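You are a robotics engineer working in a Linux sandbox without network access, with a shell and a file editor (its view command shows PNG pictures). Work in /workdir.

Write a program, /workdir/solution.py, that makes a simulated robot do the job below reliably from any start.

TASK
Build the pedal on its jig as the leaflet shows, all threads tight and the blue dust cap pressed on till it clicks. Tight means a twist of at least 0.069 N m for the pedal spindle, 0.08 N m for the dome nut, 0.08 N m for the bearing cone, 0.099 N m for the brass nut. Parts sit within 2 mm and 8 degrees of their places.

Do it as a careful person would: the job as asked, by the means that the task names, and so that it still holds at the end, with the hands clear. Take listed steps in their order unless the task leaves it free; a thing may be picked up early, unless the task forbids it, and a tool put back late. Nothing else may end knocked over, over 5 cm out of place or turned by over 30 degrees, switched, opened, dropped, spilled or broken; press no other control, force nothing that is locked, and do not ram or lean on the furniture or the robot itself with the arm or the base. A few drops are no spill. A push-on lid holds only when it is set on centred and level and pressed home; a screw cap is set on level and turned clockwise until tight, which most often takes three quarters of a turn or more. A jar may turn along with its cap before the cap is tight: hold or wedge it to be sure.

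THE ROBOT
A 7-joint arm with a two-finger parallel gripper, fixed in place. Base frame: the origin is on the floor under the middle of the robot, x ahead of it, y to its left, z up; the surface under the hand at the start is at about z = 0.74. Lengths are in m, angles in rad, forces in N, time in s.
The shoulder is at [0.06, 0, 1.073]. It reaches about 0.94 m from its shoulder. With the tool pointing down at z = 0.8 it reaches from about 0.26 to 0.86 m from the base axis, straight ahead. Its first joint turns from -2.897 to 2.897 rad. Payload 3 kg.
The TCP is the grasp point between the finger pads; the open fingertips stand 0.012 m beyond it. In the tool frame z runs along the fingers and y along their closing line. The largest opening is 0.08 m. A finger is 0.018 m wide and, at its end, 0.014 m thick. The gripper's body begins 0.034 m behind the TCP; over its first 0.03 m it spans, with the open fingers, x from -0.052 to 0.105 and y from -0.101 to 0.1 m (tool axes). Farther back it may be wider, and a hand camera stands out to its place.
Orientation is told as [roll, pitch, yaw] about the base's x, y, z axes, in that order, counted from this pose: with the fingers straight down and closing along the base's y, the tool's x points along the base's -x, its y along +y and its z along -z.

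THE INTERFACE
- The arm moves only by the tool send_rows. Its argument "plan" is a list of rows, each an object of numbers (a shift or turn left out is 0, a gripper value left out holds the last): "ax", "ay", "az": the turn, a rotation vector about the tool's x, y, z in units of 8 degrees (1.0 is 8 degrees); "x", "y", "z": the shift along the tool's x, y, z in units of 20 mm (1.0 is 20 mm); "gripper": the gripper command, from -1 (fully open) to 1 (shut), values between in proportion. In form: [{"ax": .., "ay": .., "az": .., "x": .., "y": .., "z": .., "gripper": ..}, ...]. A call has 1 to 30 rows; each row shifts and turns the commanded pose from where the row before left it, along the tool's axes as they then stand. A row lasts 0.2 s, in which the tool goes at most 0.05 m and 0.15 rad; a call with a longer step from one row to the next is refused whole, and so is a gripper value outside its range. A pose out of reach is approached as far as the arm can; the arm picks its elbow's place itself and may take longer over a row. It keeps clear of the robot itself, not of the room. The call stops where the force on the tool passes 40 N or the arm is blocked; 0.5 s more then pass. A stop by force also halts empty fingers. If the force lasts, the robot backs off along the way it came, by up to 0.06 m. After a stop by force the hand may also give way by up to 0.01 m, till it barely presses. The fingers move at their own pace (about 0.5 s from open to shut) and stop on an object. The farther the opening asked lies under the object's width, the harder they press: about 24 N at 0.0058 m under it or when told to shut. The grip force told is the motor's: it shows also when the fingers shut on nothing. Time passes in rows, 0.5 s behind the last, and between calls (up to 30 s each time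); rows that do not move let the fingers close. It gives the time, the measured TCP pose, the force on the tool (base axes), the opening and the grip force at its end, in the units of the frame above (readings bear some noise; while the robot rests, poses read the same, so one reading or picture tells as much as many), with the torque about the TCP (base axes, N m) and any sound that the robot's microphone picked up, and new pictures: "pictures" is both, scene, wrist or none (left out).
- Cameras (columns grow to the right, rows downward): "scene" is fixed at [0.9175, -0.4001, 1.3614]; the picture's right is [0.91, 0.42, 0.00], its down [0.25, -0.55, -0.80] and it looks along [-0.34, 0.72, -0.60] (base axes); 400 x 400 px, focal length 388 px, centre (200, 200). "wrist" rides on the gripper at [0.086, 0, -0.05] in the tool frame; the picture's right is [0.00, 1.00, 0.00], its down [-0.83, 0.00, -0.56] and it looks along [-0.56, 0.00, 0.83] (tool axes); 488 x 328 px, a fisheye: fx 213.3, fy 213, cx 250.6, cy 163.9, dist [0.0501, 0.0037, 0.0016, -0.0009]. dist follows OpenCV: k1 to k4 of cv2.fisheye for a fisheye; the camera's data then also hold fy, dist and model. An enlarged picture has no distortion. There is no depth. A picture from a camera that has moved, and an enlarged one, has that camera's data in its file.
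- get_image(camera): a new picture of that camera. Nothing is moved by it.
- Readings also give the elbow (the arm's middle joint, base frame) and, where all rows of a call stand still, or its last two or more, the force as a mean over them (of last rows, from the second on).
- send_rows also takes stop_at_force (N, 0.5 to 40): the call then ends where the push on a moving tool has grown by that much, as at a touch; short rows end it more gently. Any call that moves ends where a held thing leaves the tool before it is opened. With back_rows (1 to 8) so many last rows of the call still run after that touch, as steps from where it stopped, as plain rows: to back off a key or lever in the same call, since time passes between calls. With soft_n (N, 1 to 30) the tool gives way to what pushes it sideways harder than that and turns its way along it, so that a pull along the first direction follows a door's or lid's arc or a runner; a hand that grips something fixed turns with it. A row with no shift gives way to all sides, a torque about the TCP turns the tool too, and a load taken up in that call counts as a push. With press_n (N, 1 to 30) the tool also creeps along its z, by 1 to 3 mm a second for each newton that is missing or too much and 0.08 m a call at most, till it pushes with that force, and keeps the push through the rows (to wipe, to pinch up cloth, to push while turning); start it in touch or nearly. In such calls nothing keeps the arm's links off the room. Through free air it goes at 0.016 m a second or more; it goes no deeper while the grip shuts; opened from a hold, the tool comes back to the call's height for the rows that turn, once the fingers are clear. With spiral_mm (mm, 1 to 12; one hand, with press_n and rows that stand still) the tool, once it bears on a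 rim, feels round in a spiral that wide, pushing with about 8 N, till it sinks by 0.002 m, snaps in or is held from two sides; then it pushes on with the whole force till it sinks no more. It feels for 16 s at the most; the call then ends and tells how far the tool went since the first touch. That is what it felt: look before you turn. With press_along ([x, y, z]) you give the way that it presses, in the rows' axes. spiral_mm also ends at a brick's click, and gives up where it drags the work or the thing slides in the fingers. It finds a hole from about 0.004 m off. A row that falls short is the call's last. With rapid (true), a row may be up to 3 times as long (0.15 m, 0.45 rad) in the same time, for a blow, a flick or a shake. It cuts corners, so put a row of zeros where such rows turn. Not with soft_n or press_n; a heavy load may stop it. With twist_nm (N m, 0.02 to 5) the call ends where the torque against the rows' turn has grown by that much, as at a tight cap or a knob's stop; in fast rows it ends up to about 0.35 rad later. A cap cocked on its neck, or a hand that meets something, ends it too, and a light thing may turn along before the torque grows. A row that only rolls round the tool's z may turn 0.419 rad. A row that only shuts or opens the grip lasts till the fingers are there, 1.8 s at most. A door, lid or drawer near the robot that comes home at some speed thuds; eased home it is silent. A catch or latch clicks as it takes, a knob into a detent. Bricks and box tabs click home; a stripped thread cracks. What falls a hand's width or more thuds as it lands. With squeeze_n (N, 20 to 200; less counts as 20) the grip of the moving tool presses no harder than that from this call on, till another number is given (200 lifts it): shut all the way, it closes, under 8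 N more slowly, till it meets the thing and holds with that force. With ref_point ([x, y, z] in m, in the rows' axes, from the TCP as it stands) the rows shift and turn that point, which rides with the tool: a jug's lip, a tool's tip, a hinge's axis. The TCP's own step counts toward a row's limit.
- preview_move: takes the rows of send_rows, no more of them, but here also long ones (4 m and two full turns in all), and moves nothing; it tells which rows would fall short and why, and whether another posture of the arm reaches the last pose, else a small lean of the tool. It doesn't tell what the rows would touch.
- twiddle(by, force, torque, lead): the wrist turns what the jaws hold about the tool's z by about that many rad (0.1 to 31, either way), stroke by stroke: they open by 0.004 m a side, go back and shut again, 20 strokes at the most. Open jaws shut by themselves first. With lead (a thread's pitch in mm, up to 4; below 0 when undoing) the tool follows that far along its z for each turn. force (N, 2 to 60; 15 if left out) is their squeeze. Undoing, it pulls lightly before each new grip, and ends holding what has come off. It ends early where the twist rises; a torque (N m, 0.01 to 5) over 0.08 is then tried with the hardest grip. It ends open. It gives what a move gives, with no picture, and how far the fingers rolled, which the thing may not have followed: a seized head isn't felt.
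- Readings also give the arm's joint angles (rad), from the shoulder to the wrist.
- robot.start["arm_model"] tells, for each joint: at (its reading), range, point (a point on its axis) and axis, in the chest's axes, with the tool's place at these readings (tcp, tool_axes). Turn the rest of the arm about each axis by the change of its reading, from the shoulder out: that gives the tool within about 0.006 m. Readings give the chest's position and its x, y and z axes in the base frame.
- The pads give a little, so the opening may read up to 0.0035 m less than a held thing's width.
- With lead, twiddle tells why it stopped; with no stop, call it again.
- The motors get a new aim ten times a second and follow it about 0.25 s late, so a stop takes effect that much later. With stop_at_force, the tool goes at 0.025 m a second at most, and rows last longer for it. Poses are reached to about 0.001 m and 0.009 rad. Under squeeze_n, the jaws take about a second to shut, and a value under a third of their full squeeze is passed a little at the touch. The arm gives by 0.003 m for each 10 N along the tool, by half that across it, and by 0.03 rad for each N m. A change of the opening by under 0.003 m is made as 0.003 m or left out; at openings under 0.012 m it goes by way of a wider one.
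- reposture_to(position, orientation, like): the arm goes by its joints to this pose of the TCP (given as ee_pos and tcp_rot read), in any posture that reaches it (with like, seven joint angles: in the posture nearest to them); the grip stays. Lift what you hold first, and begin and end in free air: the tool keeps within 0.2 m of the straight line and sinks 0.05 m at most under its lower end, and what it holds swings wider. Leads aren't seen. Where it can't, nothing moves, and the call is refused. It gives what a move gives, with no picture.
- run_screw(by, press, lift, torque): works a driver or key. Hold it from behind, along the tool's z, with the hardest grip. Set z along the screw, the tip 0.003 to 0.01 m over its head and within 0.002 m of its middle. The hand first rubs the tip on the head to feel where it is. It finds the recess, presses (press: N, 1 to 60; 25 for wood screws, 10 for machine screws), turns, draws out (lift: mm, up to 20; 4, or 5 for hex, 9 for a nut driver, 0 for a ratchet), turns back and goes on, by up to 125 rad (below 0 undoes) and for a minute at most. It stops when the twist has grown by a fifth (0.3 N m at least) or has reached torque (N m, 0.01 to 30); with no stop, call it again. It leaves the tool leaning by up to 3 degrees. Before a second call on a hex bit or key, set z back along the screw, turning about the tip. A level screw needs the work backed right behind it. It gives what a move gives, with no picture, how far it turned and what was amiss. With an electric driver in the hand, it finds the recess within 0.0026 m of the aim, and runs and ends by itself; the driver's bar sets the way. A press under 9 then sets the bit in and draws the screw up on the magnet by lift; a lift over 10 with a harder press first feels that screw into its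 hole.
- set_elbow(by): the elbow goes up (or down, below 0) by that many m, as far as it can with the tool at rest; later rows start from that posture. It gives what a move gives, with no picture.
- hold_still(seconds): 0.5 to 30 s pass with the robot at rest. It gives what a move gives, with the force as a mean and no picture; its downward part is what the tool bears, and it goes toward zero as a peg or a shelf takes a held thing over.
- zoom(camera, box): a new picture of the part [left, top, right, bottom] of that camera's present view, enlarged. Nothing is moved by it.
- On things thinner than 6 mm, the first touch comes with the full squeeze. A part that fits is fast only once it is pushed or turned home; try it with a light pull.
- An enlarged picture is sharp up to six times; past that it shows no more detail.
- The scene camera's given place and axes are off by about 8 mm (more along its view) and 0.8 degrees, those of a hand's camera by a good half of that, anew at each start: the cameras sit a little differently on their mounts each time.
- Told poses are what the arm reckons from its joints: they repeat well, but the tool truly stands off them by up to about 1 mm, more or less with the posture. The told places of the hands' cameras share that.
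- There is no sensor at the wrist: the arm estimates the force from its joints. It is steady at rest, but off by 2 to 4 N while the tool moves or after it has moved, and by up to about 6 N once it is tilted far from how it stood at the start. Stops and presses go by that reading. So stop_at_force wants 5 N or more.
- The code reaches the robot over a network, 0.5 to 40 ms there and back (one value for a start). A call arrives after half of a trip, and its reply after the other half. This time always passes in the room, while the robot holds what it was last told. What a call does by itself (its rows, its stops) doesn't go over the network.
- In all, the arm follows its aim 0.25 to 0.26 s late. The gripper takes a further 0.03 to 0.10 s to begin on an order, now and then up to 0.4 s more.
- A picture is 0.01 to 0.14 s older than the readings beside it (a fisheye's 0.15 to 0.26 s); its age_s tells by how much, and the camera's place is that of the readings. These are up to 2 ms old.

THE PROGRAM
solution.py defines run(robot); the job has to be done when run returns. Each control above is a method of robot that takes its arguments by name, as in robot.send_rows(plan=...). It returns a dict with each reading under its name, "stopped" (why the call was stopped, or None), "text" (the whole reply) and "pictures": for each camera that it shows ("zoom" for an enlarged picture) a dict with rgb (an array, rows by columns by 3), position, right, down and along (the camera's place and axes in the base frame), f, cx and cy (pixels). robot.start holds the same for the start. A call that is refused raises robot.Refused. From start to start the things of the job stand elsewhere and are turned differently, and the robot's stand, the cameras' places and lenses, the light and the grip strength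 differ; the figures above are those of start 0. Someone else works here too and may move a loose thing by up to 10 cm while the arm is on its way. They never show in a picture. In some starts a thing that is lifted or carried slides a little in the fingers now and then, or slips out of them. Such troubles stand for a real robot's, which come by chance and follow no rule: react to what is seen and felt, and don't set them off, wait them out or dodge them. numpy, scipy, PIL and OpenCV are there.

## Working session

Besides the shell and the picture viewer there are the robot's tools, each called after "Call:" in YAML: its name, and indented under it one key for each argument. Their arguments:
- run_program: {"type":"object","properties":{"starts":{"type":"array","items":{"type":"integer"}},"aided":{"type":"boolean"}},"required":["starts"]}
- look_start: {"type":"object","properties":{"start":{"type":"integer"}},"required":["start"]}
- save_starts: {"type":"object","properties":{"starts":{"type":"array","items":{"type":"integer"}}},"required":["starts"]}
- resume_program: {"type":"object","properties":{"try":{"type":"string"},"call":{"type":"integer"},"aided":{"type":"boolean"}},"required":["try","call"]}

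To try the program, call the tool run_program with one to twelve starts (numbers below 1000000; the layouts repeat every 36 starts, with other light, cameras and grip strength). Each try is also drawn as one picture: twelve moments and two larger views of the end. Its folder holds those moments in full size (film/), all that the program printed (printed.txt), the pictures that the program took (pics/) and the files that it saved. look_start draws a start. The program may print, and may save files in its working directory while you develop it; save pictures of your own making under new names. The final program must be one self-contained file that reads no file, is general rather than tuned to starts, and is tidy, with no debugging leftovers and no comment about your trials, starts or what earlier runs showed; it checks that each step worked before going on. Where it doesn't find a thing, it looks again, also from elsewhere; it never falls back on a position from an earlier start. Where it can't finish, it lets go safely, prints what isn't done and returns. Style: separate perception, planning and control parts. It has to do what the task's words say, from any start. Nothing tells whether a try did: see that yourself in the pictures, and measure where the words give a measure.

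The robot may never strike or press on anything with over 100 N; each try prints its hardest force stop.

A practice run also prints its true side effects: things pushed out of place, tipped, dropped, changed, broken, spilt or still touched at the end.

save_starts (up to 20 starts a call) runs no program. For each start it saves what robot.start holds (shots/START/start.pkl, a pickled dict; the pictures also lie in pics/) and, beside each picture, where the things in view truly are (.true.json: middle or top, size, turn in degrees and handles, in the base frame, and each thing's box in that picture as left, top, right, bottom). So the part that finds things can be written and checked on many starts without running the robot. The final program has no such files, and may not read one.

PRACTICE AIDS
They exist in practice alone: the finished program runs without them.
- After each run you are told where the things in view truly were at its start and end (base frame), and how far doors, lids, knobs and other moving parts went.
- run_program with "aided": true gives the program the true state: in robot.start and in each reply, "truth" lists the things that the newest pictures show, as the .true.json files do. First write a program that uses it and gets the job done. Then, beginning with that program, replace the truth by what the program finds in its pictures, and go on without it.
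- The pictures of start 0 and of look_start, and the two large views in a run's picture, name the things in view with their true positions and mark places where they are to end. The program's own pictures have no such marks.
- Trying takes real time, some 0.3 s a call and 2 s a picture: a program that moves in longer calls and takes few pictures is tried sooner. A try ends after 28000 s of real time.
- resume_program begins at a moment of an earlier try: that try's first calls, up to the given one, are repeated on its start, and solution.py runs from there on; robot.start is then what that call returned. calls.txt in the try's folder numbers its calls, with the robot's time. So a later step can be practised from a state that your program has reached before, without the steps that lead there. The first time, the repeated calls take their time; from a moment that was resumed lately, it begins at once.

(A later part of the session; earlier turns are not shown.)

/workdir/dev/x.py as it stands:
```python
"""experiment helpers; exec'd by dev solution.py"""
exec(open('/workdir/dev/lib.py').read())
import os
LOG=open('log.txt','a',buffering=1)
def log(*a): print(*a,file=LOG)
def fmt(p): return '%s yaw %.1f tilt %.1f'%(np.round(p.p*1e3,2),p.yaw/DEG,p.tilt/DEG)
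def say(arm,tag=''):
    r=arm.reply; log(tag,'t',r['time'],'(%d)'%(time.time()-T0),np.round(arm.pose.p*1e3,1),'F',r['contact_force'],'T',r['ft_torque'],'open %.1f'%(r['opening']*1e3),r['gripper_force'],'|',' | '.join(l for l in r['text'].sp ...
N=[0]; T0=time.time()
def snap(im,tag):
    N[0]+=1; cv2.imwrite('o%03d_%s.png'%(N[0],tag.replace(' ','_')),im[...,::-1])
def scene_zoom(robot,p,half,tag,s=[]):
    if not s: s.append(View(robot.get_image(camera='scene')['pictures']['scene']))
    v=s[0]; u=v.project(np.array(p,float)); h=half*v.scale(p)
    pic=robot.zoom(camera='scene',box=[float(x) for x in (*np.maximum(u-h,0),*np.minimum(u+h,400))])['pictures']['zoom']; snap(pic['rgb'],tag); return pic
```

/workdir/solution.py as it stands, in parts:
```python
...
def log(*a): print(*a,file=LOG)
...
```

```bash
cd /workdir && cat src/64_scout.py src/66_build.py
```

```text
# Places of the camera and middles of its pictures for an overview (jig's frame), a second choice after the first.
OVERVIEWS = ([((0.22, -0.18), 0.12, 0.62), ((-0.02, -0.18), -0.02, 0.76), ((-0.26, -0.18), -0.2, 0.62)],
             [((0.32, 0.03), 0.18, 0.62), ((0.05, 0.02), 0, 0.9), ((-0.32, 0.03), -0.3, 0.62)])
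# Heading (from the jig's y axis), lean, distance and height of the camera for each calibration view.
JIG_VIEWS = ((0, 20, 0.19, 0.19), (55, 0, 0.1, 0.2), (105, 0, 0.1, 0.19), (0, 0, 0.09, 0.19), (-55, 0, 0.1, 0.2),
             (-105, 0, 0.1, 0.19))


def eyes(views):
    return [view.pose.p for view in views]


class Scout:
    """Moves the camera about and keeps the picture of the world up to date."""

    def __init__(self, robot, hand):
        self.robot, self.hand = robot, hand
        self.arm, self.planner, self.world = hand.arm, hand.planner, hand.world
        self.eye = Eye(robot, self.arm)
        self.overviews = 0
        self.missing = []       # the parts that the last survey did not find

    def stand(self, eye, yaw, lean=0.0):
        """Takes the camera to a point or near it, if it can."""
        station = self.planner.station(self.planner.space(), eye, yaw, lean)
        if station:
            self.hand.travel(*station, 0.08)
        return bool(station)

    def picture(self, points, margin=6 * MM):
        view = self.eye.close(points, margin)
        if view is None:
            raise Trouble('the camera cannot see the place')
        return view

    def sightings(self):
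        """Places where the jig seems to be: in the scene picture, then in pictures from around the robot."""
        level = self.world.level
        yield spot_jig(View(self.robot.get_image(camera='scene')['pictures']['scene']), level)
        for bearing in heading(self.robot.start['ee_pos']) + np.array([0, -35, 35]) * DEG:
            if self.stand(0.45 * along(bearing) + (level + 0.42) * Z, bearing):
                yield spot_jig(self.eye.wide(), level)

    def find_jig(self):
        for fit, point in self.sightings():
            bearing = heading(point)
            if fit > 0.25 and self.stand(point - 0.15 * along(bearing) + 0.38 * Z, bearing):
                view = self.eye.panorama(upright(point, bearing), (0.28, 0.28))
                score, pose = search(JIG, [view], [Pose(point, R) for R in attitudes(JIG)], 0.045, level=True)
                if score > LIKELY:
                    self.world.jig.pose = pose
                    return
        raise Trouble('the jig was not found')

    def overview(self, stations):
        """Pictures of the whole bench, each time from slightly different places."""
        jig, views, aside = self.world.jig.pose, [], min(self.overviews, 1) * 0.05 * along(2.4 * self.overviews)
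        self.overviews += 1
        for place, middle, width in stations:
            if self.stand(jig([*place, 0.39]) + aside, jig.yaw + math.pi / 2):
                views.append(self.eye.panorama(jig @ Pose([middle, 0.06, 0]), (width, 0.62)))
        return views

    def calibrate(self):
        """Looks at the jig from several sides and at the fingers, and solves for the camera and the arm."""
        arm, jig, jig_views, finger_views = self.arm, self.world.jig, [], []
        for opening, sides in ((0.02, [0]), (0.05, [1, -1]), (0.08, [1, -1])):
            arm.grip(opening)
            finger_views += [self.picture(arm.pose(side * (opening / 2 + 0.006) * Y), 0.022) for side in sides]
        for extra in (0, 25):
            for turn, lean, distance, height in JIG_VIEWS:
                yaw = jig.pose.yaw + (90 + turn + extra) * DEG
                if self.stand(jig.pose.p - distance * along(yaw) + height * Z, yaw, lean * DEG):
                    jig_views.append(self.picture(jig.pose(JIG.shape.hull), 12 * MM))
            jig.pose = arm.calibration.solve(jig.pose, jig_views, finger_views)
            if len(jig_views) > 3 and edge_support(JIG.shape, jig.pose, jig_views)[0] > 0.55:
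                self.world.level = jig.pose.p[2]
                return
        raise Trouble('the camera could not be calibrated')

    def first_survey(self):
        """Finds the jig and what stands around it, calibrates, and then finds the parts."""
        world, views = self.world, []
        self.find_jig()
        for stations in OVERVIEWS:
            views += self.overview(stations)
            if find_fixtures(world, views):
                break
        else:
            raise Trouble('the boards and the leaflet were not found')
        for part in world.parts:
            part.pose = world.peg(part)
        self.calibrate()
        for view in views:
            self.arm.calibration.apply(view)
        self.survey(views)

    def survey(self, views=None):
        """Finds the boards and the loose parts anew, from a second side if any is missing."""
        world = self.world
        views = views or self.overview(OVERVIEWS[0])
        for part in filter(world.on_peg, world.loose()):
            part.pose = None
        find_fixtures(world, views)
        find_parts(world, views, world.loose())
        missing = [part for part in world.loose() if part.pose is None]
        if missing:
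            find_parts(world, views + self.overview(OVERVIEWS[1]), missing, FAINT)
        self.missing = [part for part in missing if part.pose is None]

    def astray(self, part):
        """Whether a part has been lost since the last survey."""
        return part.pose is None and part not in self.missing

    def account(self):
        if any(map(self.astray, self.world.loose())):
            self.survey()

    def visit(self, points, other_eyes=(), margin=12 * MM):
        """A near picture of some points from a good side."""
        viewpoint = self.planner.viewpoint(self.planner.space(), points, self.arm.joints, other_eyes)
        if viewpoint is None:
            raise Trouble('there is no place to look from')
        self.hand.travel(*viewpoint, 0.08)
        return self.picture(points, margin)

    def look_at(self, part):
        """Takes a part's pose anew from near views, and gives those."""
        views, hints, doubts, points = [], [], 0, part.pose(part.shape.sample)
        enough = SURE if self.world.letdowns(part, part.pose) else CLEAR
        while len(views) < 3:
            views.append(self.visit(points, eyes(views), (12 + 10 * doubts) * MM))
            score, pose, flat = examine(self.world, part, views, hints, doubts)
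            hints.append(pose)
            doubtful = score < enough or np.linalg.norm(pose(part.shape.centre) - part.centre) > (8 + 7 * doubts) * MM
            if score > enough and len(views) == 3 or not doubtful and (flat or len(views) > 1):
                part.pose = pose
                return views
            doubts += doubtful
        self.world.mirages.append((part.kind, part.centre))
        part.pose = None
        raise Trouble(f'the {part.name} was not found')

    def confirm(self, part, views):
        """From above a part, refines its pose with one more view."""
        view = self.picture(part.pose(part.shape.hull))
        for fit in (functools.partial(polish, pose=part.pose), examine):
            score, pose, _ = fit(self.world, part, views=views + [view])
            alone, count = likeness(part.kind, pose, [view], self.world.bodies([part]))
            if score > LIKELY and (count <= 30 or alone > 0.7 * LIKELY):
                break
        else:
            raise Trouble(f'the {part.name} has moved')
        part.pose, planned = part.kind.nearest_twin(pose, part.pose), part.pose
        if not alike(part.kind, pose, planned, 0.2):
            raise Trouble(f'the {part.name} lies otherwise than it seemed')

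    def review_hold(self, views=()):
        """Measures how the part sits in the jaws; gives whether that has changed much."""
        hand, shape, grip = self.hand, self.hand.part.shape, self.hand.grip
        self.arm.settle()
        view = self.picture((self.arm.pose @ grip.hold)(shape.hull), 6 * MM + 0.3 * shape.radius)
        hold = measure_hold(hand.part.kind, grip, [view, *views], self.world.bodies())
        hand.grip = Grip(hold, hold.inv()(grip.hold(grip.contact)), grip.width)
        shift = np.linalg.norm(hold(grip.contact) - grip.hold(grip.contact))
        return shift > 1.5 * MM or hold.gap(grip.hold)[1] > 3 * DEG

    def review_entry(self, step, entered=False):
        """Looks at the mouth of a mate and, unless that hides its foot, at the held part.

        Gives whether the part has slid in the jaws, how well the mouth shows, and the step's entry pose.
        """
        hand, world, mate = self.hand, self.world, self.world.mate(step)
        self.arm.settle()
        mouth, corners = world.seat(step, step.entry).p, mate.pose(mate.shape.hull)
        rim = corners[corners[:, 2] > corners[:, 2].max() - 5 * MM] if step.rocks else []
        view = self.picture([mouth - 0.012 * Z, mouth + HOVER * MM * Z, *rim], 0.012)
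        slid = not entered and self.review_hold([view])
        others = world.bodies([mate]) + [(hand.part.shape, view.tool @ hand.grip.hold)]
        return slid, *measure_seat(world, step, [view], others)

    def locate(self, part, step, views, expected):
        """The likeness and pose of a part on the line of its seat, once that line has been checked."""
        world = self.world
        if step.x:
            others = world.bodies([world.mate(step), part]) + [(part.shape, world.seat(step, expected))]
            world.move_mate(step, measure_seat(world, step, views, others)[1])
        return find_in_line(world, part, step, views, expected)

    def inspect(self, part, step, expected):
        """Finds a part on the line of its seat, from two sides or, if in doubt, from three.

        One that may have fallen anywhere has to show plainly, unless the bench was searched for it in vain.
        """
        world = self.world
        enough = (SURE if step.x else CERTAIN) if self.astray(part) else LIKELY if step.x else SURE
        heights = (step.seat, expected + 6 if part.pose else step.entry)
        points = np.vstack([world.seat(step, height)(part.shape.sample) for height in heights])
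        views = [self.visit(points)]
        for _ in range(2):
            views.append(self.visit(points, eyes(views)))
            score, pose = self.locate(part, step, views, expected)
            if score > max(enough, SURE) and abs(world.height(pose) - expected) < 1.2:
                break
        part.pose = pose if score > enough else None


# Shifts (mm, ahead of the camera and to its left) with which a part is tried on its mate.
TRIES = ((0, 0), (0, 0), (1, 0), (-1, 0), (0, 1), (0, -1), (2, 0), (-2, 0))
SEATED = 1.5    # mm above its seat up to which a part counts as home
PROBE = 3.5     # mm by which a part that could tip the pedal is put in before another look


class Builder:
    """Works through the steps of the leaflet."""

    def __init__(self, robot):
        self.refused = robot.Refused
        self.world, self.arm = World(), Arm(robot)
        self.planner = Planner(self.world, self.arm.kinematics)
        self.hand = Hand(self.arm, self.planner)
        self.scout = Scout(robot, self.hand)

    def build(self):
        self.persist(self.scout.first_survey, 4)
        with contextlib.suppress(Trouble, self.refused):
            self.persist(self.prepare, 8)
        for step in STEPS:
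            self.persist(functools.partial(self.perform, step), 8)

    def persist(self, task, attempts):
        """Tries a task until it goes through, freeing the hand after each failure."""
        for attempt in range(attempts):
            try:
                if attempt or self.hand.part:
                    self.free_hand()
                return task()
            except (Trouble, self.refused):
                if attempt == attempts - 1:
                    raise

    def free_hand(self):
        """Puts down what the hand carries, or lets go of what it was turning."""
        if self.hand.part:
            self.set_down()
        else:
            self.arm.grip(min(self.arm.opening + 4 * MM, 0.08))

    def prepare(self):
        """Moves the parts that would be hard to take, or in the way, once the pedal grows."""
        self.scout.account()
        for _ in range(3):
            if not [part for part in self.planner.awkward() if self.clear_away(part)]:
                return

    def find(self, part):
        """Near views of a part. If its place is unknown, it is sought all over the bench and last at its peg."""
        if part.pose is None:
            self.scout.survey()
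        part.pose = part.pose or self.world.peg(part)
        return self.scout.look_at(part)

    def clear_away(self, part):
        """Brings a part to a roomy spot and turns it as upright as can be; gives whether it could be moved."""
        moves = 0
        for _ in range(6):
            views = self.find(part)
            if moves and part.uprightness(part.pose) > 0.9:
                break
            plan = self.planner.transfer(part)
            if plan is None:
                other = self.planner.obstacle(part)
                if not (self.clear_away(other) if other else self.sweep(part) or self.drag(part)):
                    break
            elif moves and part.uprightness(plan.place.tool @ plan.grip.hold) < part.uprightness(part.pose) + 0.3:
                break
            else:
                self.take(part, plan, views)
                self.set_down(plan.place)
                moves += 1
        return moves > 0

    def take(self, part, plan, views):
        stop, part.pose = plan.pick, plan.pose
        eye = (stop.tool.shifted(stop.rise * Z) @ CAMERA_MOUNT).p
        if all(unit(eye - part.centre) @ unit(view.pose.p - part.centre) > 0.9 for view in views):
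            views = views + [self.scout.visit(part.pose(part.shape.core[:20]), [eye])]
        self.hand.hover(stop, stop.opening)
        self.scout.confirm(part, views)
        self.hand.take(part, plan.grip, part.pose @ plan.pose.inv() @ stop.tool, stop.tool.p[2] + stop.rise)

    def set_down(self, stop=None):
        """Leaves the held part at the stop; failing that, on its peg or on a bare spot."""
        hand, part = self.hand, self.hand.part
        for attempt in range(6):
            stop = stop or self.planner.refuge(part, hand.grip, hand.peg if attempt < 4 else None)
            if stop is None:
                break
            goal, top = stop.tool @ hand.grip.hold, stop.tool.p[2] + stop.rise
            hand.hover(stop)
            leeway = max(2.5 * MM, 0.15 * (part.shape.high - part.shape.low)[2])
            if not self.scout.review_hold() and (hand.bring(goal, stop.rise, 8, leeway) or attempt == 5):
                hand.release(stop.opening)
                part.pose = self.world.toppled(part)
                return hand.rise(max(top, part.pose(part.shape.hull)[:, 2].max() + 0.022))
            hand.rise(top)
            stop = None
        raise Trouble(f'there is no place to put the {part.name} down')

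    def sweep(self, part):
        """Pushes a small part out of a corner with a reflector, and puts that back; gives whether there was a way."""
        arm, hand = self.arm, self.hand
        paddle = next((p for p in self.world.loose() if p.name == 'reflector' and self.world.on_peg(p)), None)
        if paddle is None or part.shape.radius > 0.016 or self.planner.transfer(part, self.world.loose()):
            return False
        views = self.find(paddle)
        plan = self.planner.sweep(part, paddle)
        if plan is None:
            return False
        self.take(paddle, plan, views)
        stop = plan.place
        hand.hover(stop)
        self.planner.failures.append(stop.tool)
        if not self.scout.review_hold() and hand.bring(stop.tool @ plan.grip.hold, stop.rise, 7):
            push, start = stop.onward[-1].p - stop.tool.p, arm.pose.p
            hand.check(arm.shift(push, 4 * MM, stop_at_force=7), may_touch=True)
            part.pose = part.pose.shifted(arm.pose.p - start - BLADE_GAP * unit(push))
            part.pose = self.world.settled(part, part.pose) or part.pose
            hand.check(arm.shift(-BLADE_GAP * unit(push)))
        hand.rise(stop.tool.p[2] + stop.rise)
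        self.set_down()
        return True

    def drag(self, part):
        """Draws a part out of a corner under the shut fingertips; gives whether there was a way."""
        arm, hand, stop = self.arm, self.hand, self.planner.drag(part)
        if stop is None:
            return False
        hand.hover(stop, 0)
        self.planner.failures.append(stop.tool)
        hand.check(arm.align(stop.tool.shifted(stop.rise * Z), TIPS * Z))
        if hand.lower(stop.tool.p[2] - 6 * MM, 6, 0.8 * MM) < 9 * MM:
            pull, start, down = stop.onward[-1].p - stop.tool.p, arm.pose.p, (-Z @ arm.pose.R).tolist()
            hand.check(arm.shift(pull, 3 * MM, press_n=8, press_along=down), may_touch=True)
            part.pose = part.pose.shifted(arm.pose.p - start)
            part.pose = self.world.settled(part, part.pose) or part.pose
        hand.rise(stop.tool.p[2] + stop.rise)
        return True

    def perform(self, step):
        world, part = self.world, self.world.part_for(step)
        if part.pose is None:
            self.scout.inspect(part, step, step.seat)
        self.scout.account()
        if not world.in_line(part, step, step.release + 1 if step.thread or step.snaps else step.seat + SEATED):
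            self.place(part, *self.fetch(part, step))
        if step.thread:
            self.screw(part, step)
        if step.snaps:
            self.press(part, step)
        if not world.in_line(part, step, step.seat + SEATED):
            raise Trouble(f'the {part.name} is not in its seat')
        world.built.append(part)

    def fetch(self, part, step):
        """Takes a part in a grip that suits its step. Gives the way of doing the step and the plan for it."""
        planner, limit = self.planner, EASY
        for attempt in range(4):
            views = self.find(part)
            plan = step.better and planner.fitting(part, step.better)
            way, plan = (step.better, plan) if plan else (step, planner.fitting(part, step, limit))
            other = None if plan else planner.obstacle(part, step)
            if plan is None and other is None and self.world.on_peg(part):
                plan = planner.fitting(part, step)
            if plan is None and not self.clear_away(other or part):
                plan = planner.fitting(part, step, UTMOST)
            if plan:
                self.take(part, plan, views)
                return way, plan
            limit = UTMOST if attempt > 1 or part.kind.slender else HARD if attempt or not other else EASY
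        raise Trouble(f'there is no way to take the {part.name}')

    def place(self, part, step, plan):
        """Puts the held part onto its mate, gives it the first turn if it has a thread, and lets go."""
        arm, hand, world, thread = self.arm, self.hand, self.world, step.thread
        stop = self.insert(part, step, plan.place, plan.grip)
        stopped = None
        if thread:
            axis, start, sweep = (arm.aim @ hand.grip.hold).p, arm.aim, stop.tool.gap(stop.onward[-1])[1]
            sinking = -thread.pitch * MM * sweep / (2 * math.pi) * Z
            turns = [start.turned(-s * sweep * Z, axis).shifted(s * sinking) for s in steps(sweep, 0.13)]
            stopped = arm.run(turns[1:], squeeze_n=20)
        hand.release(stop.opening)
        expected = thread.bites - thread.pitch / 3 if thread else world.height(part.pose) if step.snaps else step.seat
        part.pose = world.seat(step, expected)
        hand.rise(stop.tool.p[2] + min(stop.rise, 0.04))
        self.scout.inspect(part, step, expected)
        if stopped or not world.in_line(part, step, step.release + 1):
            raise Trouble(f'the {part.name} did not go on')

    def insert(self, part, step, stop, grip):
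        """Lines the held part up over its mate and lowers it as far as the stop; gives the stop that it used."""
        hand, world = self.hand, self.world
        depth, tries = world.seat(step, step.entry).inv() @ stop.tool @ grip.hold, list(TRIES)
        for _ in range(len(TRIES) + 4):
            hand.hover(stop)
            slid, shown, entry = self.scout.review_entry(step)
            world.move_mate(step, entry)
            if slid:
                stop = self.planner.install(self.planner.space(), part, hand.grip, step)
                if stop is None:
                    break
                depth = world.seat(step, step.entry).inv() @ stop.tool @ hand.grip.hold
                continue
            yaw, (ahead, left) = facing(self.arm.pose), tries.pop(0)
            shift = (ahead * along(yaw) + left * along(yaw + math.pi / 2)) * (0.6 if step.deepest else 1) * MM
            if self.slide_on(step, (entry @ depth).shifted(shift), shown):
                return stop
            hand.rise(stop.tool.p[2] + stop.rise)
            if not tries:
                break
        raise Trouble(f'the {part.name} does not go onto its place')

    def slide_on(self, step, target, shown):
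        """Takes the held part from just over its mate straight down to the target; gives whether it went on."""
        arm, hand, world, hold = self.arm, self.hand, self.world, self.hand.grip.hold
        tool, sunk = target @ hold.inv(), (step.entry - world.height(target)) * MM
        hand.check(arm.align(tool.shifted((sunk + 3 * MM) * Z), hold.p, fine=bool(step.deepest)))
        if step.lean and hand.lower(tool.p[2] + 8 * MM, 13) < 2 * MM:
            foot = world.jig.pose.p - target.p
            hand.check(arm.align(tool.shifted([*foot[:2], 8 * MM]), hold.p))
        if step.deepest and (hand.lower(tool.p[2] + sunk - PROBE * MM, 8) > 1.2 * MM or self.tipped(step, shown)):
            return False
        if step.thread:
            hand.lower(tool.p[2] - 2.5 * MM, 7, 2 * MM)
        else:
            hand.lower(tool.p[2] + (0 if step.lean else 0.5) * MM, 13, 2.5 * MM)
        return world.height(arm.pose @ hold) < step.release + 1

    def tipped(self, step, shown):
        """Whether the held part has pushed its mate over instead of going in."""
        _, still_shown, entry = self.scout.review_entry(step, entered=True)
        return still_shown < 0.7 * shown or entry.gap(self.world.seat(step, step.entry))[0] > 2.5 * MM

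    def screw(self, part, step):
        """Runs a part down its thread in quick strokes, and tightens it with strokes that feel the twist."""
        arm, hand, world, thread = self.arm, self.hand, self.world, step.thread
        stop = self.planner.screwing(self.planner.space([part]), step)
        if stop is None:
            raise Trouble(f'there is no room to turn the {part.name}')
        height, advance = world.height(part.pose), thread.pitch / 3

        def start():
            return stop.tool.shifted((thread.level(height) - thread.level(step.seat)) * MM * Z)

        above = Pose(part.pose(part.shape.high[2] * Z) + (TIPS + 6 * MM) * Z, stop.tool.R)
        hand.travel(above, stop.joints, stop.opening)
        hand.check(arm.align(above, TIPS * Z))
        stop.tool = Pose([*arm.aim.p[:2], stop.tool.p[2]], stop.tool.R)
        if hand.lower(start().p[2], 10) > 2.5 * MM:
            raise Trouble(f'the fingers do not pass the {part.name}')
        while (strokes := min(9, int((height - step.seat - 0.9) / advance))) > 0:
            before = height
            for _ in range(strokes):
                hand.stroke((thread.level(height) - thread.level(height - advance)) * MM, stop.opening)
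                height -= advance
            view = self.scout.picture(part.pose(part.shape.hull), 0.012)
            score, part.pose = self.scout.locate(part, step, [view], height)
            if score < LIKELY or strokes > 3 and world.height(part.pose) > (before + height) / 2 + 0.3:
                hand.rise(above.p[2])
                self.scout.inspect(part, step, height)
                if part.pose and world.height(part.pose) > thread.bites:
                    self.place(part, *self.fetch(part, step))
                raise Trouble(f'the {part.name} does not run down its thread')
            height = min(world.height(part.pose), before - advance)
            hand.check(arm.move(start()))
        for _ in range(14):
            if arm.twiddle(by=SWEEP, lead=thread.pitch, torque=thread.torque, force=15):
                hand.rise(above.p[2])
                return self.scout.inspect(part, step, step.seat)
            height = max(height - advance, step.seat)
            hand.check(arm.move(start(), turn=0.14, openings=[(0, stop.opening)]))
        hand.rise(above.p[2])
        raise Trouble(f'the {part.name} does not get tight')

    def press(self, part, step):
        """Presses a part home with the shut fingertips."""
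        arm, hand = self.arm, self.hand
        stop = self.planner.pressing(self.planner.space([part]), step)
        if stop is None:
            raise Trouble(f'there is no room to press the {part.name}')
        hand.hover(stop, 0)
        hand.check(arm.align(stop.tool.shifted(stop.rise * Z), TIPS * Z))
        for force in (28, 36):
            if not self.snapped():
                hand.lower(stop.tool.p[2] - 0.014, force, 1.5 * MM)
                hand.rise(stop.tool.p[2] + stop.rise)
        self.scout.inspect(part, step, step.seat)
        if not self.snapped():
            raise Trouble(f'the {part.name} did not click')

    def snapped(self):
        return any('snap' in sound or 'click' in sound for sound in self.arm.sounds)

    def withdraw(self):
        """Ends with the hand empty, open and well above the bench."""
        hand = self.hand
        with contextlib.suppress(Trouble, self.refused):
            self.persist(self.free_hand, 3)
        if hand.part:
            with contextlib.suppress(Trouble):
                hand.lower(self.world.level, 6, 2.5 * MM)
                hand.release(hand.grip.width + 6 * MM)
        hand.rise(max(self.arm.pose.p[2], self.world.level + 0.26))


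def run(robot):
    builder = Builder(robot)
    for task in (builder.build, builder.withdraw):
        try:
            task()
        except Exception as trouble:    # whatever it is, the hand is still to be freed
            print(f'Stopped: {trouble}.')
    left = [step.part for step in STEPS[len(builder.world.built):]]
    print(f'Not done: {", ".join(left)}.' if left else 'The pedal is built.')
```

```bash
cd /workdir && ls runs/044_start34 runs/044_start34/pics && cat runs/044_start34/log.txt | head -40 && cat dev/mont.py dev/mk.sh
```

```text
runs/044_start34:
calls.txt
film
film.png
log.txt
pics
printed.txt
solution.py

runs/044_start34/pics:
000_scene.json
000_scene.png
000_wrist.json
000_wrist.png
001_scene.json
001_scene.png
004_wrist.json
004_wrist.png
005_zoom.json
005_zoom.png
009_wrist.json
009_wrist.png
010_zoom.json
010_zoom.png
011_zoom.json
011_zoom.png
012_zoom.json
012_zoom.png
013_zoom.json
013_zoom.png
016_wrist.json
016_wrist.png
017_zoom.json
017_zoom.png
018_zoom.json
018_zoom.png
019_zoom.json
019_zoom.png
020_zoom.json
020_zoom.png
021_zoom.json
021_zoom.png
022_zoom.json
022_zoom.png
026_wrist.json
026_wrist.png
027_zoom.json
027_zoom.png
028_zoom.json
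028_zoom.png
029_zoom.json
029_zoom.png
030_zoom.json
030_zoom.png
Traceback (most recent call last):
  File "solution.py", line 3287, in _
    try: return old(s,*a)
                ~~~^^^^^^
  File "solution.py", line 2866, in persist
    return task()
  File "solution.py", line 2716, in first_survey
    if find_fixtures(world, views):
       ~~~~~~~~~~~~~^^^^^^^^^^^^^^
  File "solution.py", line 1432, in find_fixtures
    world.table = chart.table()
                  ~~~~~~~~~~~^^
  File "solution.py", line 1381, in table
    points = self.points[labels == 1 + stats[1:, cv2.CC_STAT_AREA].argmax()]
                                       ~~~~~~~~~~~~~~~~~~~~~~~~~~~~~~~~~~^^
ValueError: attempt to get argmax of an empty sequence

  15  30 END real 52 cpu 2 rss 227
import sys,glob
from PIL import Image, ImageDraw
def mont(files,out='/workdir/m.png',cols=4,size=488):
    n=len(files); cols=min(cols,n); rows=(n+cols-1)//cols
    ims=[Image.open(f).convert('RGB') if isinstance(f,str) else Image.fromarray(f) for f in files]
    h=max(int(size*i.height/i.width) for i in ims)
    W=Image.new('RGB',(cols*size,rows*h))
    for i,(im,f) in enumerate(zip(ims,files)):
        im=im.resize((size,int(size*im.height/im.width)),Image.LANCZOS)
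        ImageDraw.Draw(im).text((3,3),f.split('/')[-1] if isinstance(f,str) else str(i),fill=(255,255,0))
        W.paste(im,((i%cols)*size,(i//cols)*h))
    W.save(out)
if __name__=='__main__':
    cols,size=int(sys.argv[1]),int(sys.argv[2]); mont(sys.argv[3:],cols=cols,size=size)
#!/bin/bash
# usage: mk.sh 'python line' -> dev solution.py (src + tracing)
cd /workdir
( cat src/*.py; echo; echo "import os,pickle,time,json"; echo "np.set_printoptions(precision=3,suppress=True,linewidth=200)"; sed -n '4,6p' dev/x.py; echo 'N=[0]; T0=time.time(); cv2.setNumThreads(1)'; cat dev/trace.py; echo "$1" ) > solution.py
python3 -m py_compile solution.py && python3 -m pyflakes solution.py 2>/dev/null | head
```

```bash
cd /workdir && P=runs/044_start34/pics && python3 dev/mont.py 3 488 $P/001_scene.png $P/004_wrist.png $P/005_zoom.png $P/009_wrist.png $P/016_wrist.png $P/026_wrist.png && cat runs/044_start34/calls.txt | cut -c1-150 | head -40; cat src/60_arm.py | head -150
```

```text
1 0.0 s get_image
2 1.4 s send_rows
3 2.4 s hold_still
4 2.4 s get_image
5 2.4 s zoom
6 4.5 s send_rows
7 5.6 s hold_still
8 5.6 s get_image
9 5.6 s zoom
10 5.7 s zoom
11 5.8 s zoom
12 5.8 s zoom
13 7.8 s send_rows
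14 8.8 s hold_still
15 8.8 s get_image
16 8.9 s zoom
17 9.0 s zoom
18 9.1 s zoom
19 9.2 s zoom
20 9.2 s zoom
21 9.3 s zoom
22 12.1 s send_rows
23 13.1 s hold_still
24 13.1 s get_image
25 13.1 s zoom
26 13.2 s zoom
27 13.2 s zoom
28 13.3 s zoom
29 15.2 s send_rows
30 15.9 s send_rows


# ----------------------------------------------------------------------------------------------
# Control
# ----------------------------------------------------------------------------------------------


class Trouble(Exception):
    """A step did not go as planned."""


class Arm:
    """Moves the tool to poses of the calibrated frame and keeps the latest readings."""

    def __init__(self, robot):
        self.robot = robot
        self.kinematics = Kinematics(robot.start)
        self.calibration = Calibration(self.kinematics)
        self.sounds = []
        self._read(robot.start)
        self._aim = self._told

    def _read(self, reply):
        self.joints = np.array(reply['joint angles'], float)
        self.opening, self.squeeze = reply['opening'], reply['gripper_force']
        self.sounds += [line for line in reply.get('text', '').splitlines() if line.startswith('heard')]
        self._told = Pose(reply['ee_pos'], Rotation.from_euler('xyz', reply['tcp_rot']).as_matrix() @ DOWN)
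        self._error = self.calibration.arm(self.joints)
        self.pose = self._error @ self._told
        self._settled = False
        return reply

    @staticmethod
    def _halt(reply):
        """Why a move has to end: the robot has stopped it, or the arm has touched something."""
        return reply['stopped'] or next((line for line in reply['text'].splitlines() if 'leant on' in line), None)

    def sighted(self, tool):
        """Takes the tool's pose from the camera's, which is read more finely."""
        self.pose = tool

    @property
    def aim(self):
        return self._error @ self._aim

    def settle(self):
        if not self._settled:
            self.wait(0.5)

    def wait(self, seconds):
        self._read(self.robot.hold_still(seconds=seconds))
        self._settled = True

    def _rows(self, poses):
        rows, last = [], self._aim
        for pose in poses:
            pose = self._error.inv() @ pose
            step = last.inv() @ pose
            values = np.r_[step.p / 0.02, rotvec(step.R) / (8 * DEG)]
            rows.append({k: float(v) for k, v in zip(('x', 'y', 'z', 'ax', 'ay', 'az'), values)})
            last = pose
        return rows, last

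    def run(self, poses, openings=(), **options):
        """Passes through the poses; gives the reason if the robot stopped on the way.

        `openings` holds pairs of a pose's number and the opening that the jaws get there.
        """
        for first in range(0, len(poses), 30):
            rows, last = self._rows(poses[first:first + 30])
            for number, opening in openings:
                if 0 <= number - first < 30:
                    rows[number - first]['gripper'] = float(np.clip(1 - opening / 0.04, -1, 1))
            before = self._aim
            reply = self._read(self.robot.send_rows(plan=rows, **options))
            stopped, self._aim = self._halt(reply), last
            if stopped and "row's line" in stopped:
                way = unit(last.p - before.p)
                self._aim = Pose(last.p + way * ((self._told.p - last.p) @ way), last.R)
            elif stopped:
                self._aim = self._told
            slack = 1 if np.linalg.norm(reply['contact_force']) < 6 else 4
            if np.dot(self._aim.gap(self._told), (1 / (3 * MM), 1 / (2 * DEG))) > slack:
                self._aim = self._told
            if stopped:
                return stopped
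        return None

    def move(self, target, step=0.035, turn=0.13, **options):
        return self.run(between(self.aim, target, step, turn), **options)

    def shift(self, by, step=0.01, **options):
        return self.move(self.aim.shifted(by), step, **options)

    def grip(self, opening, **options):
        self.run([self.aim], [(0, opening)], **options)
        self._settled = True

    def align(self, target, point, fine=False):
        """Moves to the target and corrects the aim until a point of the tool is plumb with its place there.

        The arm moves in whole millimetres; `fine` lets a slight tilt take a point under the TCP the last of the way.
        """
        stopped = self.move(target, 0.01)
        for _ in range(6 if fine else 2):
            self.settle()
            point_now = self.pose(point)
            error, lever = (target(point) - point_now) * [1, 1, 0], self.pose.p[2] - point_now[2]
            tilting = fine and lever > 0.025 and np.linalg.norm(error) < 0.9 * MM
            if stopped or np.linalg.norm(error) < (0.3 if tilting else 0.6) * MM:
                break
            stopped = self.move(self.aim.turned(np.cross(error, Z) / lever)) if tilting else self.shift(error)
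        return stopped

    def reposture(self, goal):
        """Turns the joints evenly to a posture, in stages short enough to keep the tool near its course."""
        start = self.joints
        for share in steps(np.abs(goal - start)[:6].max(), 1.3)[1:]:
            joints = start + share * (goal - start)
            told = self.kinematics.chain(joints)[2]
            angles = Rotation.from_matrix(told.R @ DOWN).as_euler('xyz')
            try:
                reply = self._read(self.robot.reposture_to(position=told.p.tolist(), orientation=angles.tolist(),
                                                           like=joints.tolist()))
            except self.robot.Refused:
                return self._retrace(goal)
            stopped = self._halt(reply)
            self._aim = self._told if stopped else told
            if stopped:
                return stopped
        return None

    def _retrace(self, goal):
        """Leads the tool along the way that it would take if the joints turned evenly to a posture."""
        change, path = goal - self.joints, [self.aim]
        for share in steps(np.abs(change).max(), 0.1)[1:]:
            path += between(path[-1], self.kinematics.chain(self.joints + share * change)[2], 0.035, 0.13)
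        return self.run(path[1:])

    def twiddle(self, **options):
        """Gives whether the twist reached the torque asked for."""
        reply = self._read(self.robot.twiddle(**options))
        self._aim = self._told
        return 'rose to the torque' in reply['text']
```

View /workdir/m.png

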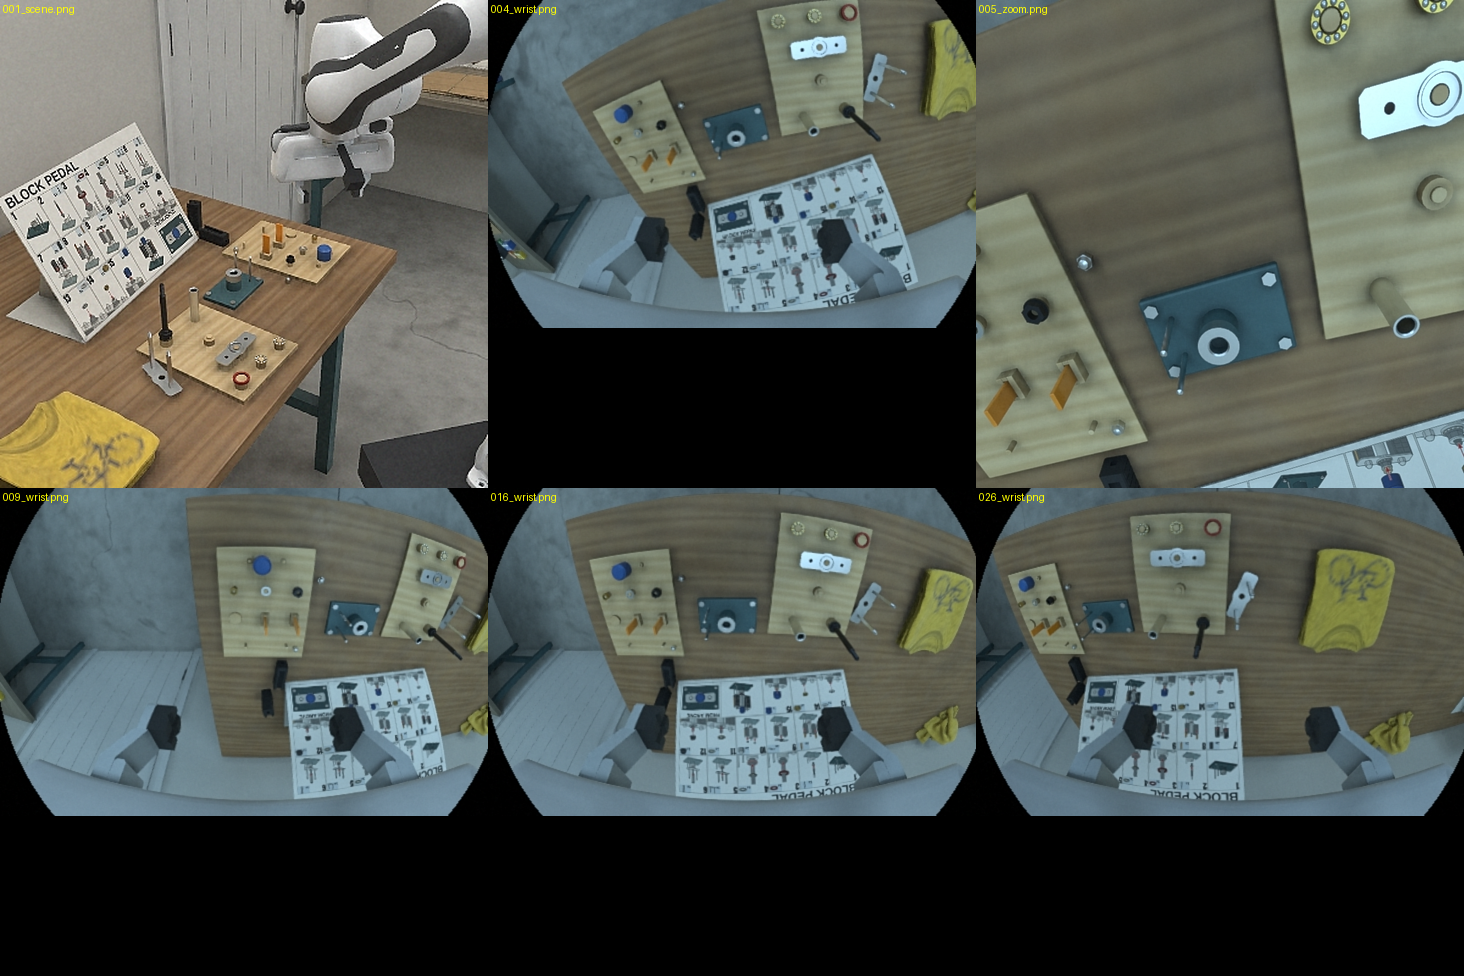

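```bash
cd /workdir && grep -n "class Eye" -A75 src/62_hand.py src/38_close.py src/32_fit.py src/34_search.py | cut -d- -f2- | head -100; cat > dev/w1.py <<'EOF'
import glob,re,numpy as np,cv2,os
from PIL import Image
seen={}
for d in sorted(glob.glob('/workdir/runs/0*_start*')):
    s=int(d.split('start')[-1])
    ws=sorted(glob.glob(d+'/pics/0*_wrist.png'))
    if s in seen or len(ws)<3 or int(d.split('/')[-1][:3])<23: continue
    seen[s]=1
    def lg(f):
        a=np.log(np.array(Image.open(f).convert('RGB'),float)+6); return np.stack([a.mean(2),a[...,0]-a[...,1],a[...,2]-a[...,1]],-1)
    a=lg(ws[0]); white=np.median(a[318:326,200:300].reshape(-1,3),0)
    b=lg(ws[1]); white2=np.median(b[318:326,200:300].reshape(-1,3),0)
    p=b[20:200,100:400].reshape(-1,3); q=p-white2
    w=p[(q[:,1]-q[:,2]>0.35)&(q[:,2]>-0.65)]
    w=np.median(w[w[:,0]<=np.percentile(w[:,0],60)],0)
    sc=lg(d+'/pics/000_scene.png').reshape(-1,3)
    br=sc[sc[:,0]>np.percentile(sc[:,0],85)]
    print(s,white.round(2),white2.round(2),'wood',w.round(2),'rel',(w-white2).round(2),'scene',np.median(br,0).round(2))
EOF
python3 dev/w1.py | sort -n | awk 'NR%2==0 || $1==34'
```

```text
src/32_fit.py:171:class Eye:
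172-    """Takes calibrated pictures."""
173-
174-    def __init__(self, robot, arm):
175-        self.robot, self.arm = robot, arm
176-        self.calibration = arm.calibration
177-        picture = (robot.start.get('pictures') or {}).get('wrist')
178-        self.lens = View(picture or robot.get_image(camera='wrist')['pictures']['wrist'])
179-
180-    def _wrap(self, picture):
181-        view = View(picture)
182-        view.joints, view.opening = self.arm.joints, self.arm.opening
183-        self.calibration.apply(view)
184-        return view
185-
186-    def camera_at(self, tool):
187-        return tool @ CAMERA_MOUNT @ self.calibration.camera
188-
189-    def wide(self):
190-        self.arm.settle()
191-        return self._wrap(self.robot.get_image(camera='wrist')['pictures']['wrist'])
192-
193-    def window(self, points, tool):
194-        """The square of the wide picture that holds the points, or None if they lie outside it."""
195-        pixels = self.lens.project(np.atleast_2d(points), self.camera_at(tool))
196-        low, high = np.maximum(pixels.min(0), 0), np.minimum(pixels.max(0), self.lens.size)
197-        if (high < low).any():
198-            return None
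199-        half = np.clip((high - low).max() / 2, 28, 125)
200-        centre = np.clip((low + high) / 2, half, self.lens.size - half)
201-        return [float(x) for x in (*(centre - half), *(centre + half))]
202-
203-    def close(self, points, margin=6 * MM):
204-        """An enlarged picture of the points and their surroundings, or None if they are out of view."""
205-        self.arm.settle()
206-        around = margin * np.vstack([np.eye(3), -np.eye(3)])
207-        window = self.window((np.atleast_2d(points)[:, None] + around).reshape(-1, 3), self.arm.pose)
208-        if window is None:
209-            return None
210-        view = self._wrap(self.robot.zoom(camera='wrist', box=window)['pictures']['zoom'])
211-        self.arm.sighted(view.tool)
212-        return view
213-
214-    def panorama(self, frame, span, pixel=0.5 * MM):
215-        """Joins enlarged pictures into one that looks straight down on a rectangle of the bench."""
216-        wide = self.wide()
217-        eye, R = wide.pose.p, frame.R * [1, -1, -1]
218-        size = np.round(np.array(span) / pixel).astype(int)
219-        centre = size / 2 - ((frame.p - eye) @ R)[:2] / pixel
220-        total = np.zeros((size[1], size[0], 4), np.float32)
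221-        view = View(dict(rgb=total[..., :3], position=eye, right=R[:, 0], down=R[:, 1], along=R[:, 2],
222-                         f=(eye[2] - frame.p[2]) / pixel, cx=centre[0], cy=centre[1]))
223-        cuts = [steps(length, 0.31) * n for length, n in zip(span, size)]
224-        for xs, ys in itertools.product(*[zip(cut, cut[1:]) for cut in cuts]):
225-            corners = np.array(list(itertools.product(xs, ys)))
226-            tile = self.close(view.on_level(corners, frame.p[2]), 12 * MM)
227-            if tile is None:
228-                continue
229-            probes = np.stack(np.meshgrid(*[np.linspace(10, n - 10, 30) for n in tile.size]), -1)
230-            seen = wide.project(tile.pose.p + tile.rays(probes))
231-            gains = sample(wide.rgb, seen).sum(2) / (sample(tile.rgb, probes).sum(2) + 1.0)
232-            fade = [np.clip(np.minimum(np.arange(n), np.arange(n)[::-1]) / 40, 0, 1) for n in tile.size[::-1]]
233-            layer = np.dstack([tile.rgb * np.median(gains), np.ones(tile.size[::-1])]) * np.outer(*fade)[..., None]
234-            source = tile.project(view.on_level(corners, frame.p[2]))
235-            warp = cv2.getPerspectiveTransform(np.float32(source - 0.5), np.float32(corners - 0.5))
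236-            total += cv2.warpPerspective(layer.astype(np.float32), warp, tuple(map(int, size)))
237-        view.rgb = np.clip(total[..., :3] / np.maximum(total[..., 3:], 1e-6), 0, 255).astype(np.uint8)
238-        view.told, view.joints, view.opening = wide.told, wide.joints, wide.opening
239-        view.swivel = wide.pose.inv() @ view.pose
240-        self.calibration.apply(view)
241-        return view
22 [ 5.14  0.   -0.03] [ 5.23  0.01 -0.04] wood [ 4.59  0.21 -0.28] rel [-0.64  0.2  -0.23] scene [ 5.27  0.03 -0.07]
24 [ 5.    0.07 -0.11] [ 5.26  0.08 -0.14] wood [ 4.56  0.29 -0.36] rel [-0.7   0.2  -0.22] scene [ 5.23  0.1  -0.13]
27 [ 5.07  0.   -0.06] [ 5.45  0.01 -0.07] wood [ 4.68  0.2  -0.29] rel [-0.77  0.2  -0.22] scene [ 5.11 -0.01 -0.04]
29 [ 5.2   0.03 -0.07] [ 5.36  0.05 -0.1 ] wood [ 4.77  0.25 -0.32] rel [-0.59  0.2  -0.22] scene [ 5.25  0.05 -0.08]
31 [ 4.76  0.03 -0.07] [ 4.83  0.06 -0.08] wood [ 4.56  0.24 -0.31] rel [-0.26  0.18 -0.23] scene [ 5.23  0.03 -0.07]
33 [ 5.11  0.04 -0.07] [ 5.36  0.05 -0.08] wood [ 4.64  0.26 -0.31] rel [-0.72  0.21 -0.23] scene [ 5.25  0.04 -0.06]
34 [ 4.76 -0.21  0.11] [ 4.83 -0.2   0.1 ] wood [ 4.49  0.   -0.15] rel [-0.34  0.2  -0.25] scene [ 5.29  0.01 -0.04]
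35 [ 4.69  0.04 -0.04] [ 4.78  0.05 -0.04] wood [ 4.53  0.24 -0.28] rel [-0.25  0.19 -0.24] scene [ 5.18  0.01 -0.04]
60 [ 5.11  0.01 -0.06] [ 5.08  0.04 -0.09] wood [ 4.55  0.23 -0.3 ] rel [-0.53  0.18 -0.21] scene [ 5.25  0.05 -0.08]
216 [ 5.11  0.04 -0.08] [ 5.26  0.04 -0.08] wood [ 4.56  0.24 -0.3 ] rel [-0.7   0.2  -0.22] scene [ 5.09  0.03 -0.06]
219 [ 5.03  0.05 -0.05] [ 5.3   0.06 -0.07] wood [ 4.53  0.26 -0.3 ] rel [-0.77  0.2  -0.23] scene [ 5.12  0.06 -0.08]
221 [ 4.88  0.03 -0.1 ] [ 5.24  0.04 -0.13] wood [ 4.54  0.24 -0.35] rel [-0.7   0.2  -0.22] scene [ 5.03  0.08 -0.11]
224 [ 4.71  0.01 -0.05] [ 4.7   0.05 -0.09] wood [ 4.5   0.23 -0.31] rel [-0.2   0.17 -0.21] scene [ 5.1   0.07 -0.09]
227 [ 4.61  0.04 -0.08] [ 4.61  0.06 -0.1 ] wood [ 4.71  0.23 -0.32] rel [ 0.09  0.18 -0.22] scene [ 5.28  0.11 -0.14]
230 [ 4.95  0.03 -0.05] [ 5.23  0.03 -0.05] wood [ 4.49  0.23 -0.28] rel [-0.74  0.2  -0.23] scene [ 5.21  0.   -0.06]
252 [ 5.11  0.01 -0.04] [ 5.13  0.02 -0.05] wood [ 4.61  0.22 -0.27] rel [-0.52  0.2  -0.22] scene [ 5.23  0.02 -0.05]
254 [ 4.93  0.04 -0.02] [ 4.94  0.06 -0.05] wood [ 4.52  0.25 -0.27] rel [-0.42  0.19 -0.22] scene [ 5.09  0.04 -0.1 ]
259 [ 4.76  0.2  -0.16] [ 4.04 -0.17  0.09] wood [ 4.73  0.2  -0.28] rel [ 0.68  0.38 -0.37] scene [ 5.23  0.06 -0.12]
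264 [ 4.76  0.03 -0.04] [ 4.78  0.06 -0.06] wood [ 4.55  0.24 -0.29] rel [-0.24  0.18 -0.23] scene [ 5.2   0.04 -0.08]
268 [ 4.9   0.05 -0.03] [ 4.88  0.07 -0.05] wood [ 4.52  0.27 -0.27] rel [-0.36  0.2  -0.22] scene [ 5.02  0.04 -0.06]
270 [ 4.9   0.01 -0.01] [ 4.86  0.01 -0.01] wood [ 4.54  0.22 -0.27] rel [-0.33  0.22 -0.27] scene [ 5.07  0.01 -0.02]
```

Call:
save_starts:
  starts: [1000,1001,1002,1003,1004,1005,1006,1007,1008,1009,1010,1011,1012,1013,1014,1015,1016,1017,1018,1019]

```text
shots/1000: start.pkl, pics/000_scene.true.json, pics/000_wrist.true.json
shots/1001: start.pkl, pics/000_scene.true.json, pics/000_wrist.true.json
shots/1002: start.pkl, pics/000_scene.true.json, pics/000_wrist.true.json
shots/1003: start.pkl, pics/000_scene.true.json, pics/000_wrist.true.json
shots/1004: start.pkl, pics/000_scene.true.json, pics/000_wrist.true.json
shots/1005: start.pkl, pics/000_scene.true.json, pics/000_wrist.true.json
shots/1006: start.pkl, pics/000_scene.true.json, pics/000_wrist.true.json
shots/1007: start.pkl, pics/000_scene.true.json, pics/000_wrist.true.json
shots/1008: start.pkl, pics/000_scene.true.json, pics/000_wrist.true.json
shots/1009: start.pkl, pics/000_scene.true.json, pics/000_wrist.true.json
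shots/1010: start.pkl, pics/000_scene.true.json, pics/000_wrist.true.json
shots/1011: start.pkl, pics/000_scene.true.json, pics/000_wrist.true.json
shots/1012: start.pkl, pics/000_scene.true.json, pics/000_wrist.true.json
shots/1013: start.pkl, pics/000_scene.true.json, pics/000_wrist.true.json
shots/1014: start.pkl, pics/000_scene.true.json, pics/000_wrist.true.json
shots/1015: start.pkl, pics/000_scene.true.json, pics/000_wrist.true.json
shots/1016: start.pkl, pics/000_scene.true.json, pics/000_wrist.true.json
shots/1017: start.pkl, pics/000_scene.true.json, pics/000_wrist.true.json
shots/1018: start.pkl, pics/000_scene.true.json, pics/000_wrist.true.json
shots/1019: start.pkl, pics/000_scene.true.json, pics/000_wrist.true.json
```

```bash
cd /workdir; python3 dev/mont.py 3 488 runs/040_start259/pics/000_wrist.png $(ls runs/040_start259/pics/0*_wrist.png | sed -n 2p) runs/044_start34/pics/000_wrist.png; ls shots | wc -l; ls shots/1000 shots/1000/pics
```

```text
46
shots/1000:
pics
start.pkl

shots/1000/pics:
000_scene.json
000_scene.png
000_scene.true.json
000_wrist.json
000_wrist.png
000_wrist.true.json
```

View /workdir/m.png

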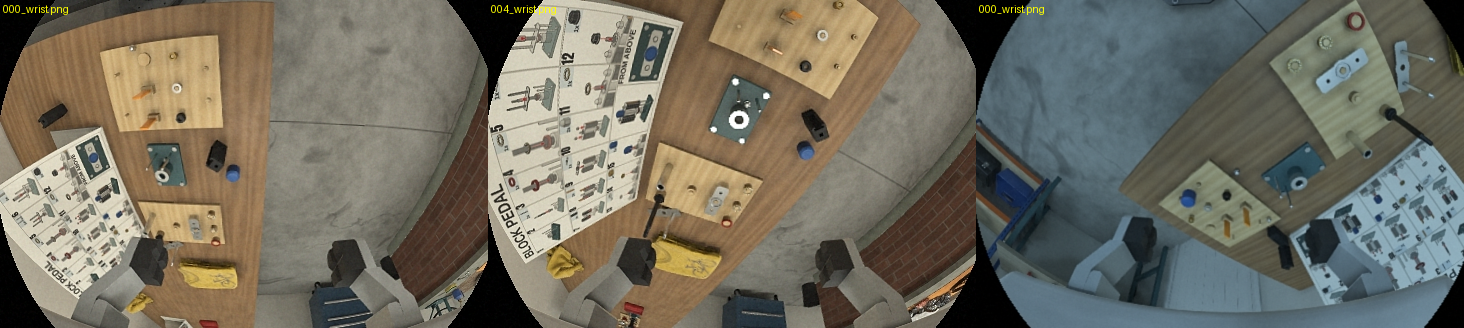

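Call:
save_starts:
  starts: [1020,1021,1022,1023,1024,1025,1026,1027,1028,1029,1030,1031,1032,1033,1034,1035,1036,1037,1038,1039]

```text
shots/1020: start.pkl, pics/000_scene.true.json, pics/000_wrist.true.json
shots/1021: start.pkl, pics/000_scene.true.json, pics/000_wrist.true.json
shots/1022: start.pkl, pics/000_scene.true.json, pics/000_wrist.true.json
shots/1023: start.pkl, pics/000_scene.true.json, pics/000_wrist.true.json
shots/1024: start.pkl, pics/000_scene.true.json, pics/000_wrist.true.json
shots/1025: start.pkl, pics/000_scene.true.json, pics/000_wrist.true.json
shots/1026: start.pkl, pics/000_scene.true.json, pics/000_wrist.true.json
shots/1027: start.pkl, pics/000_scene.true.json, pics/000_wrist.true.json
shots/1028: start.pkl, pics/000_scene.true.json, pics/000_wrist.true.json
shots/1029: start.pkl, pics/000_scene.true.json, pics/000_wrist.true.json
shots/1030: start.pkl, pics/000_scene.true.json, pics/000_wrist.true.json
shots/1031: start.pkl, pics/000_scene.true.json, pics/000_wrist.true.json
shots/1032: start.pkl, pics/000_scene.true.json, pics/000_wrist.true.json
shots/1033: start.pkl, pics/000_scene.true.json, pics/000_wrist.true.json
shots/1034: start.pkl, pics/000_scene.true.json, pics/000_wrist.true.json
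shots/1035: start.pkl, pics/000_scene.true.json, pics/000_wrist.true.json
shots/1036: start.pkl, pics/000_scene.true.json, pics/000_wrist.true.json
shots/1037: start.pkl, pics/000_scene.true.json, pics/000_wrist.true.json
shots/1038: start.pkl, pics/000_scene.true.json, pics/000_wrist.true.json
shots/1039: start.pkl, pics/000_scene.true.json, pics/000_wrist.true.json
```

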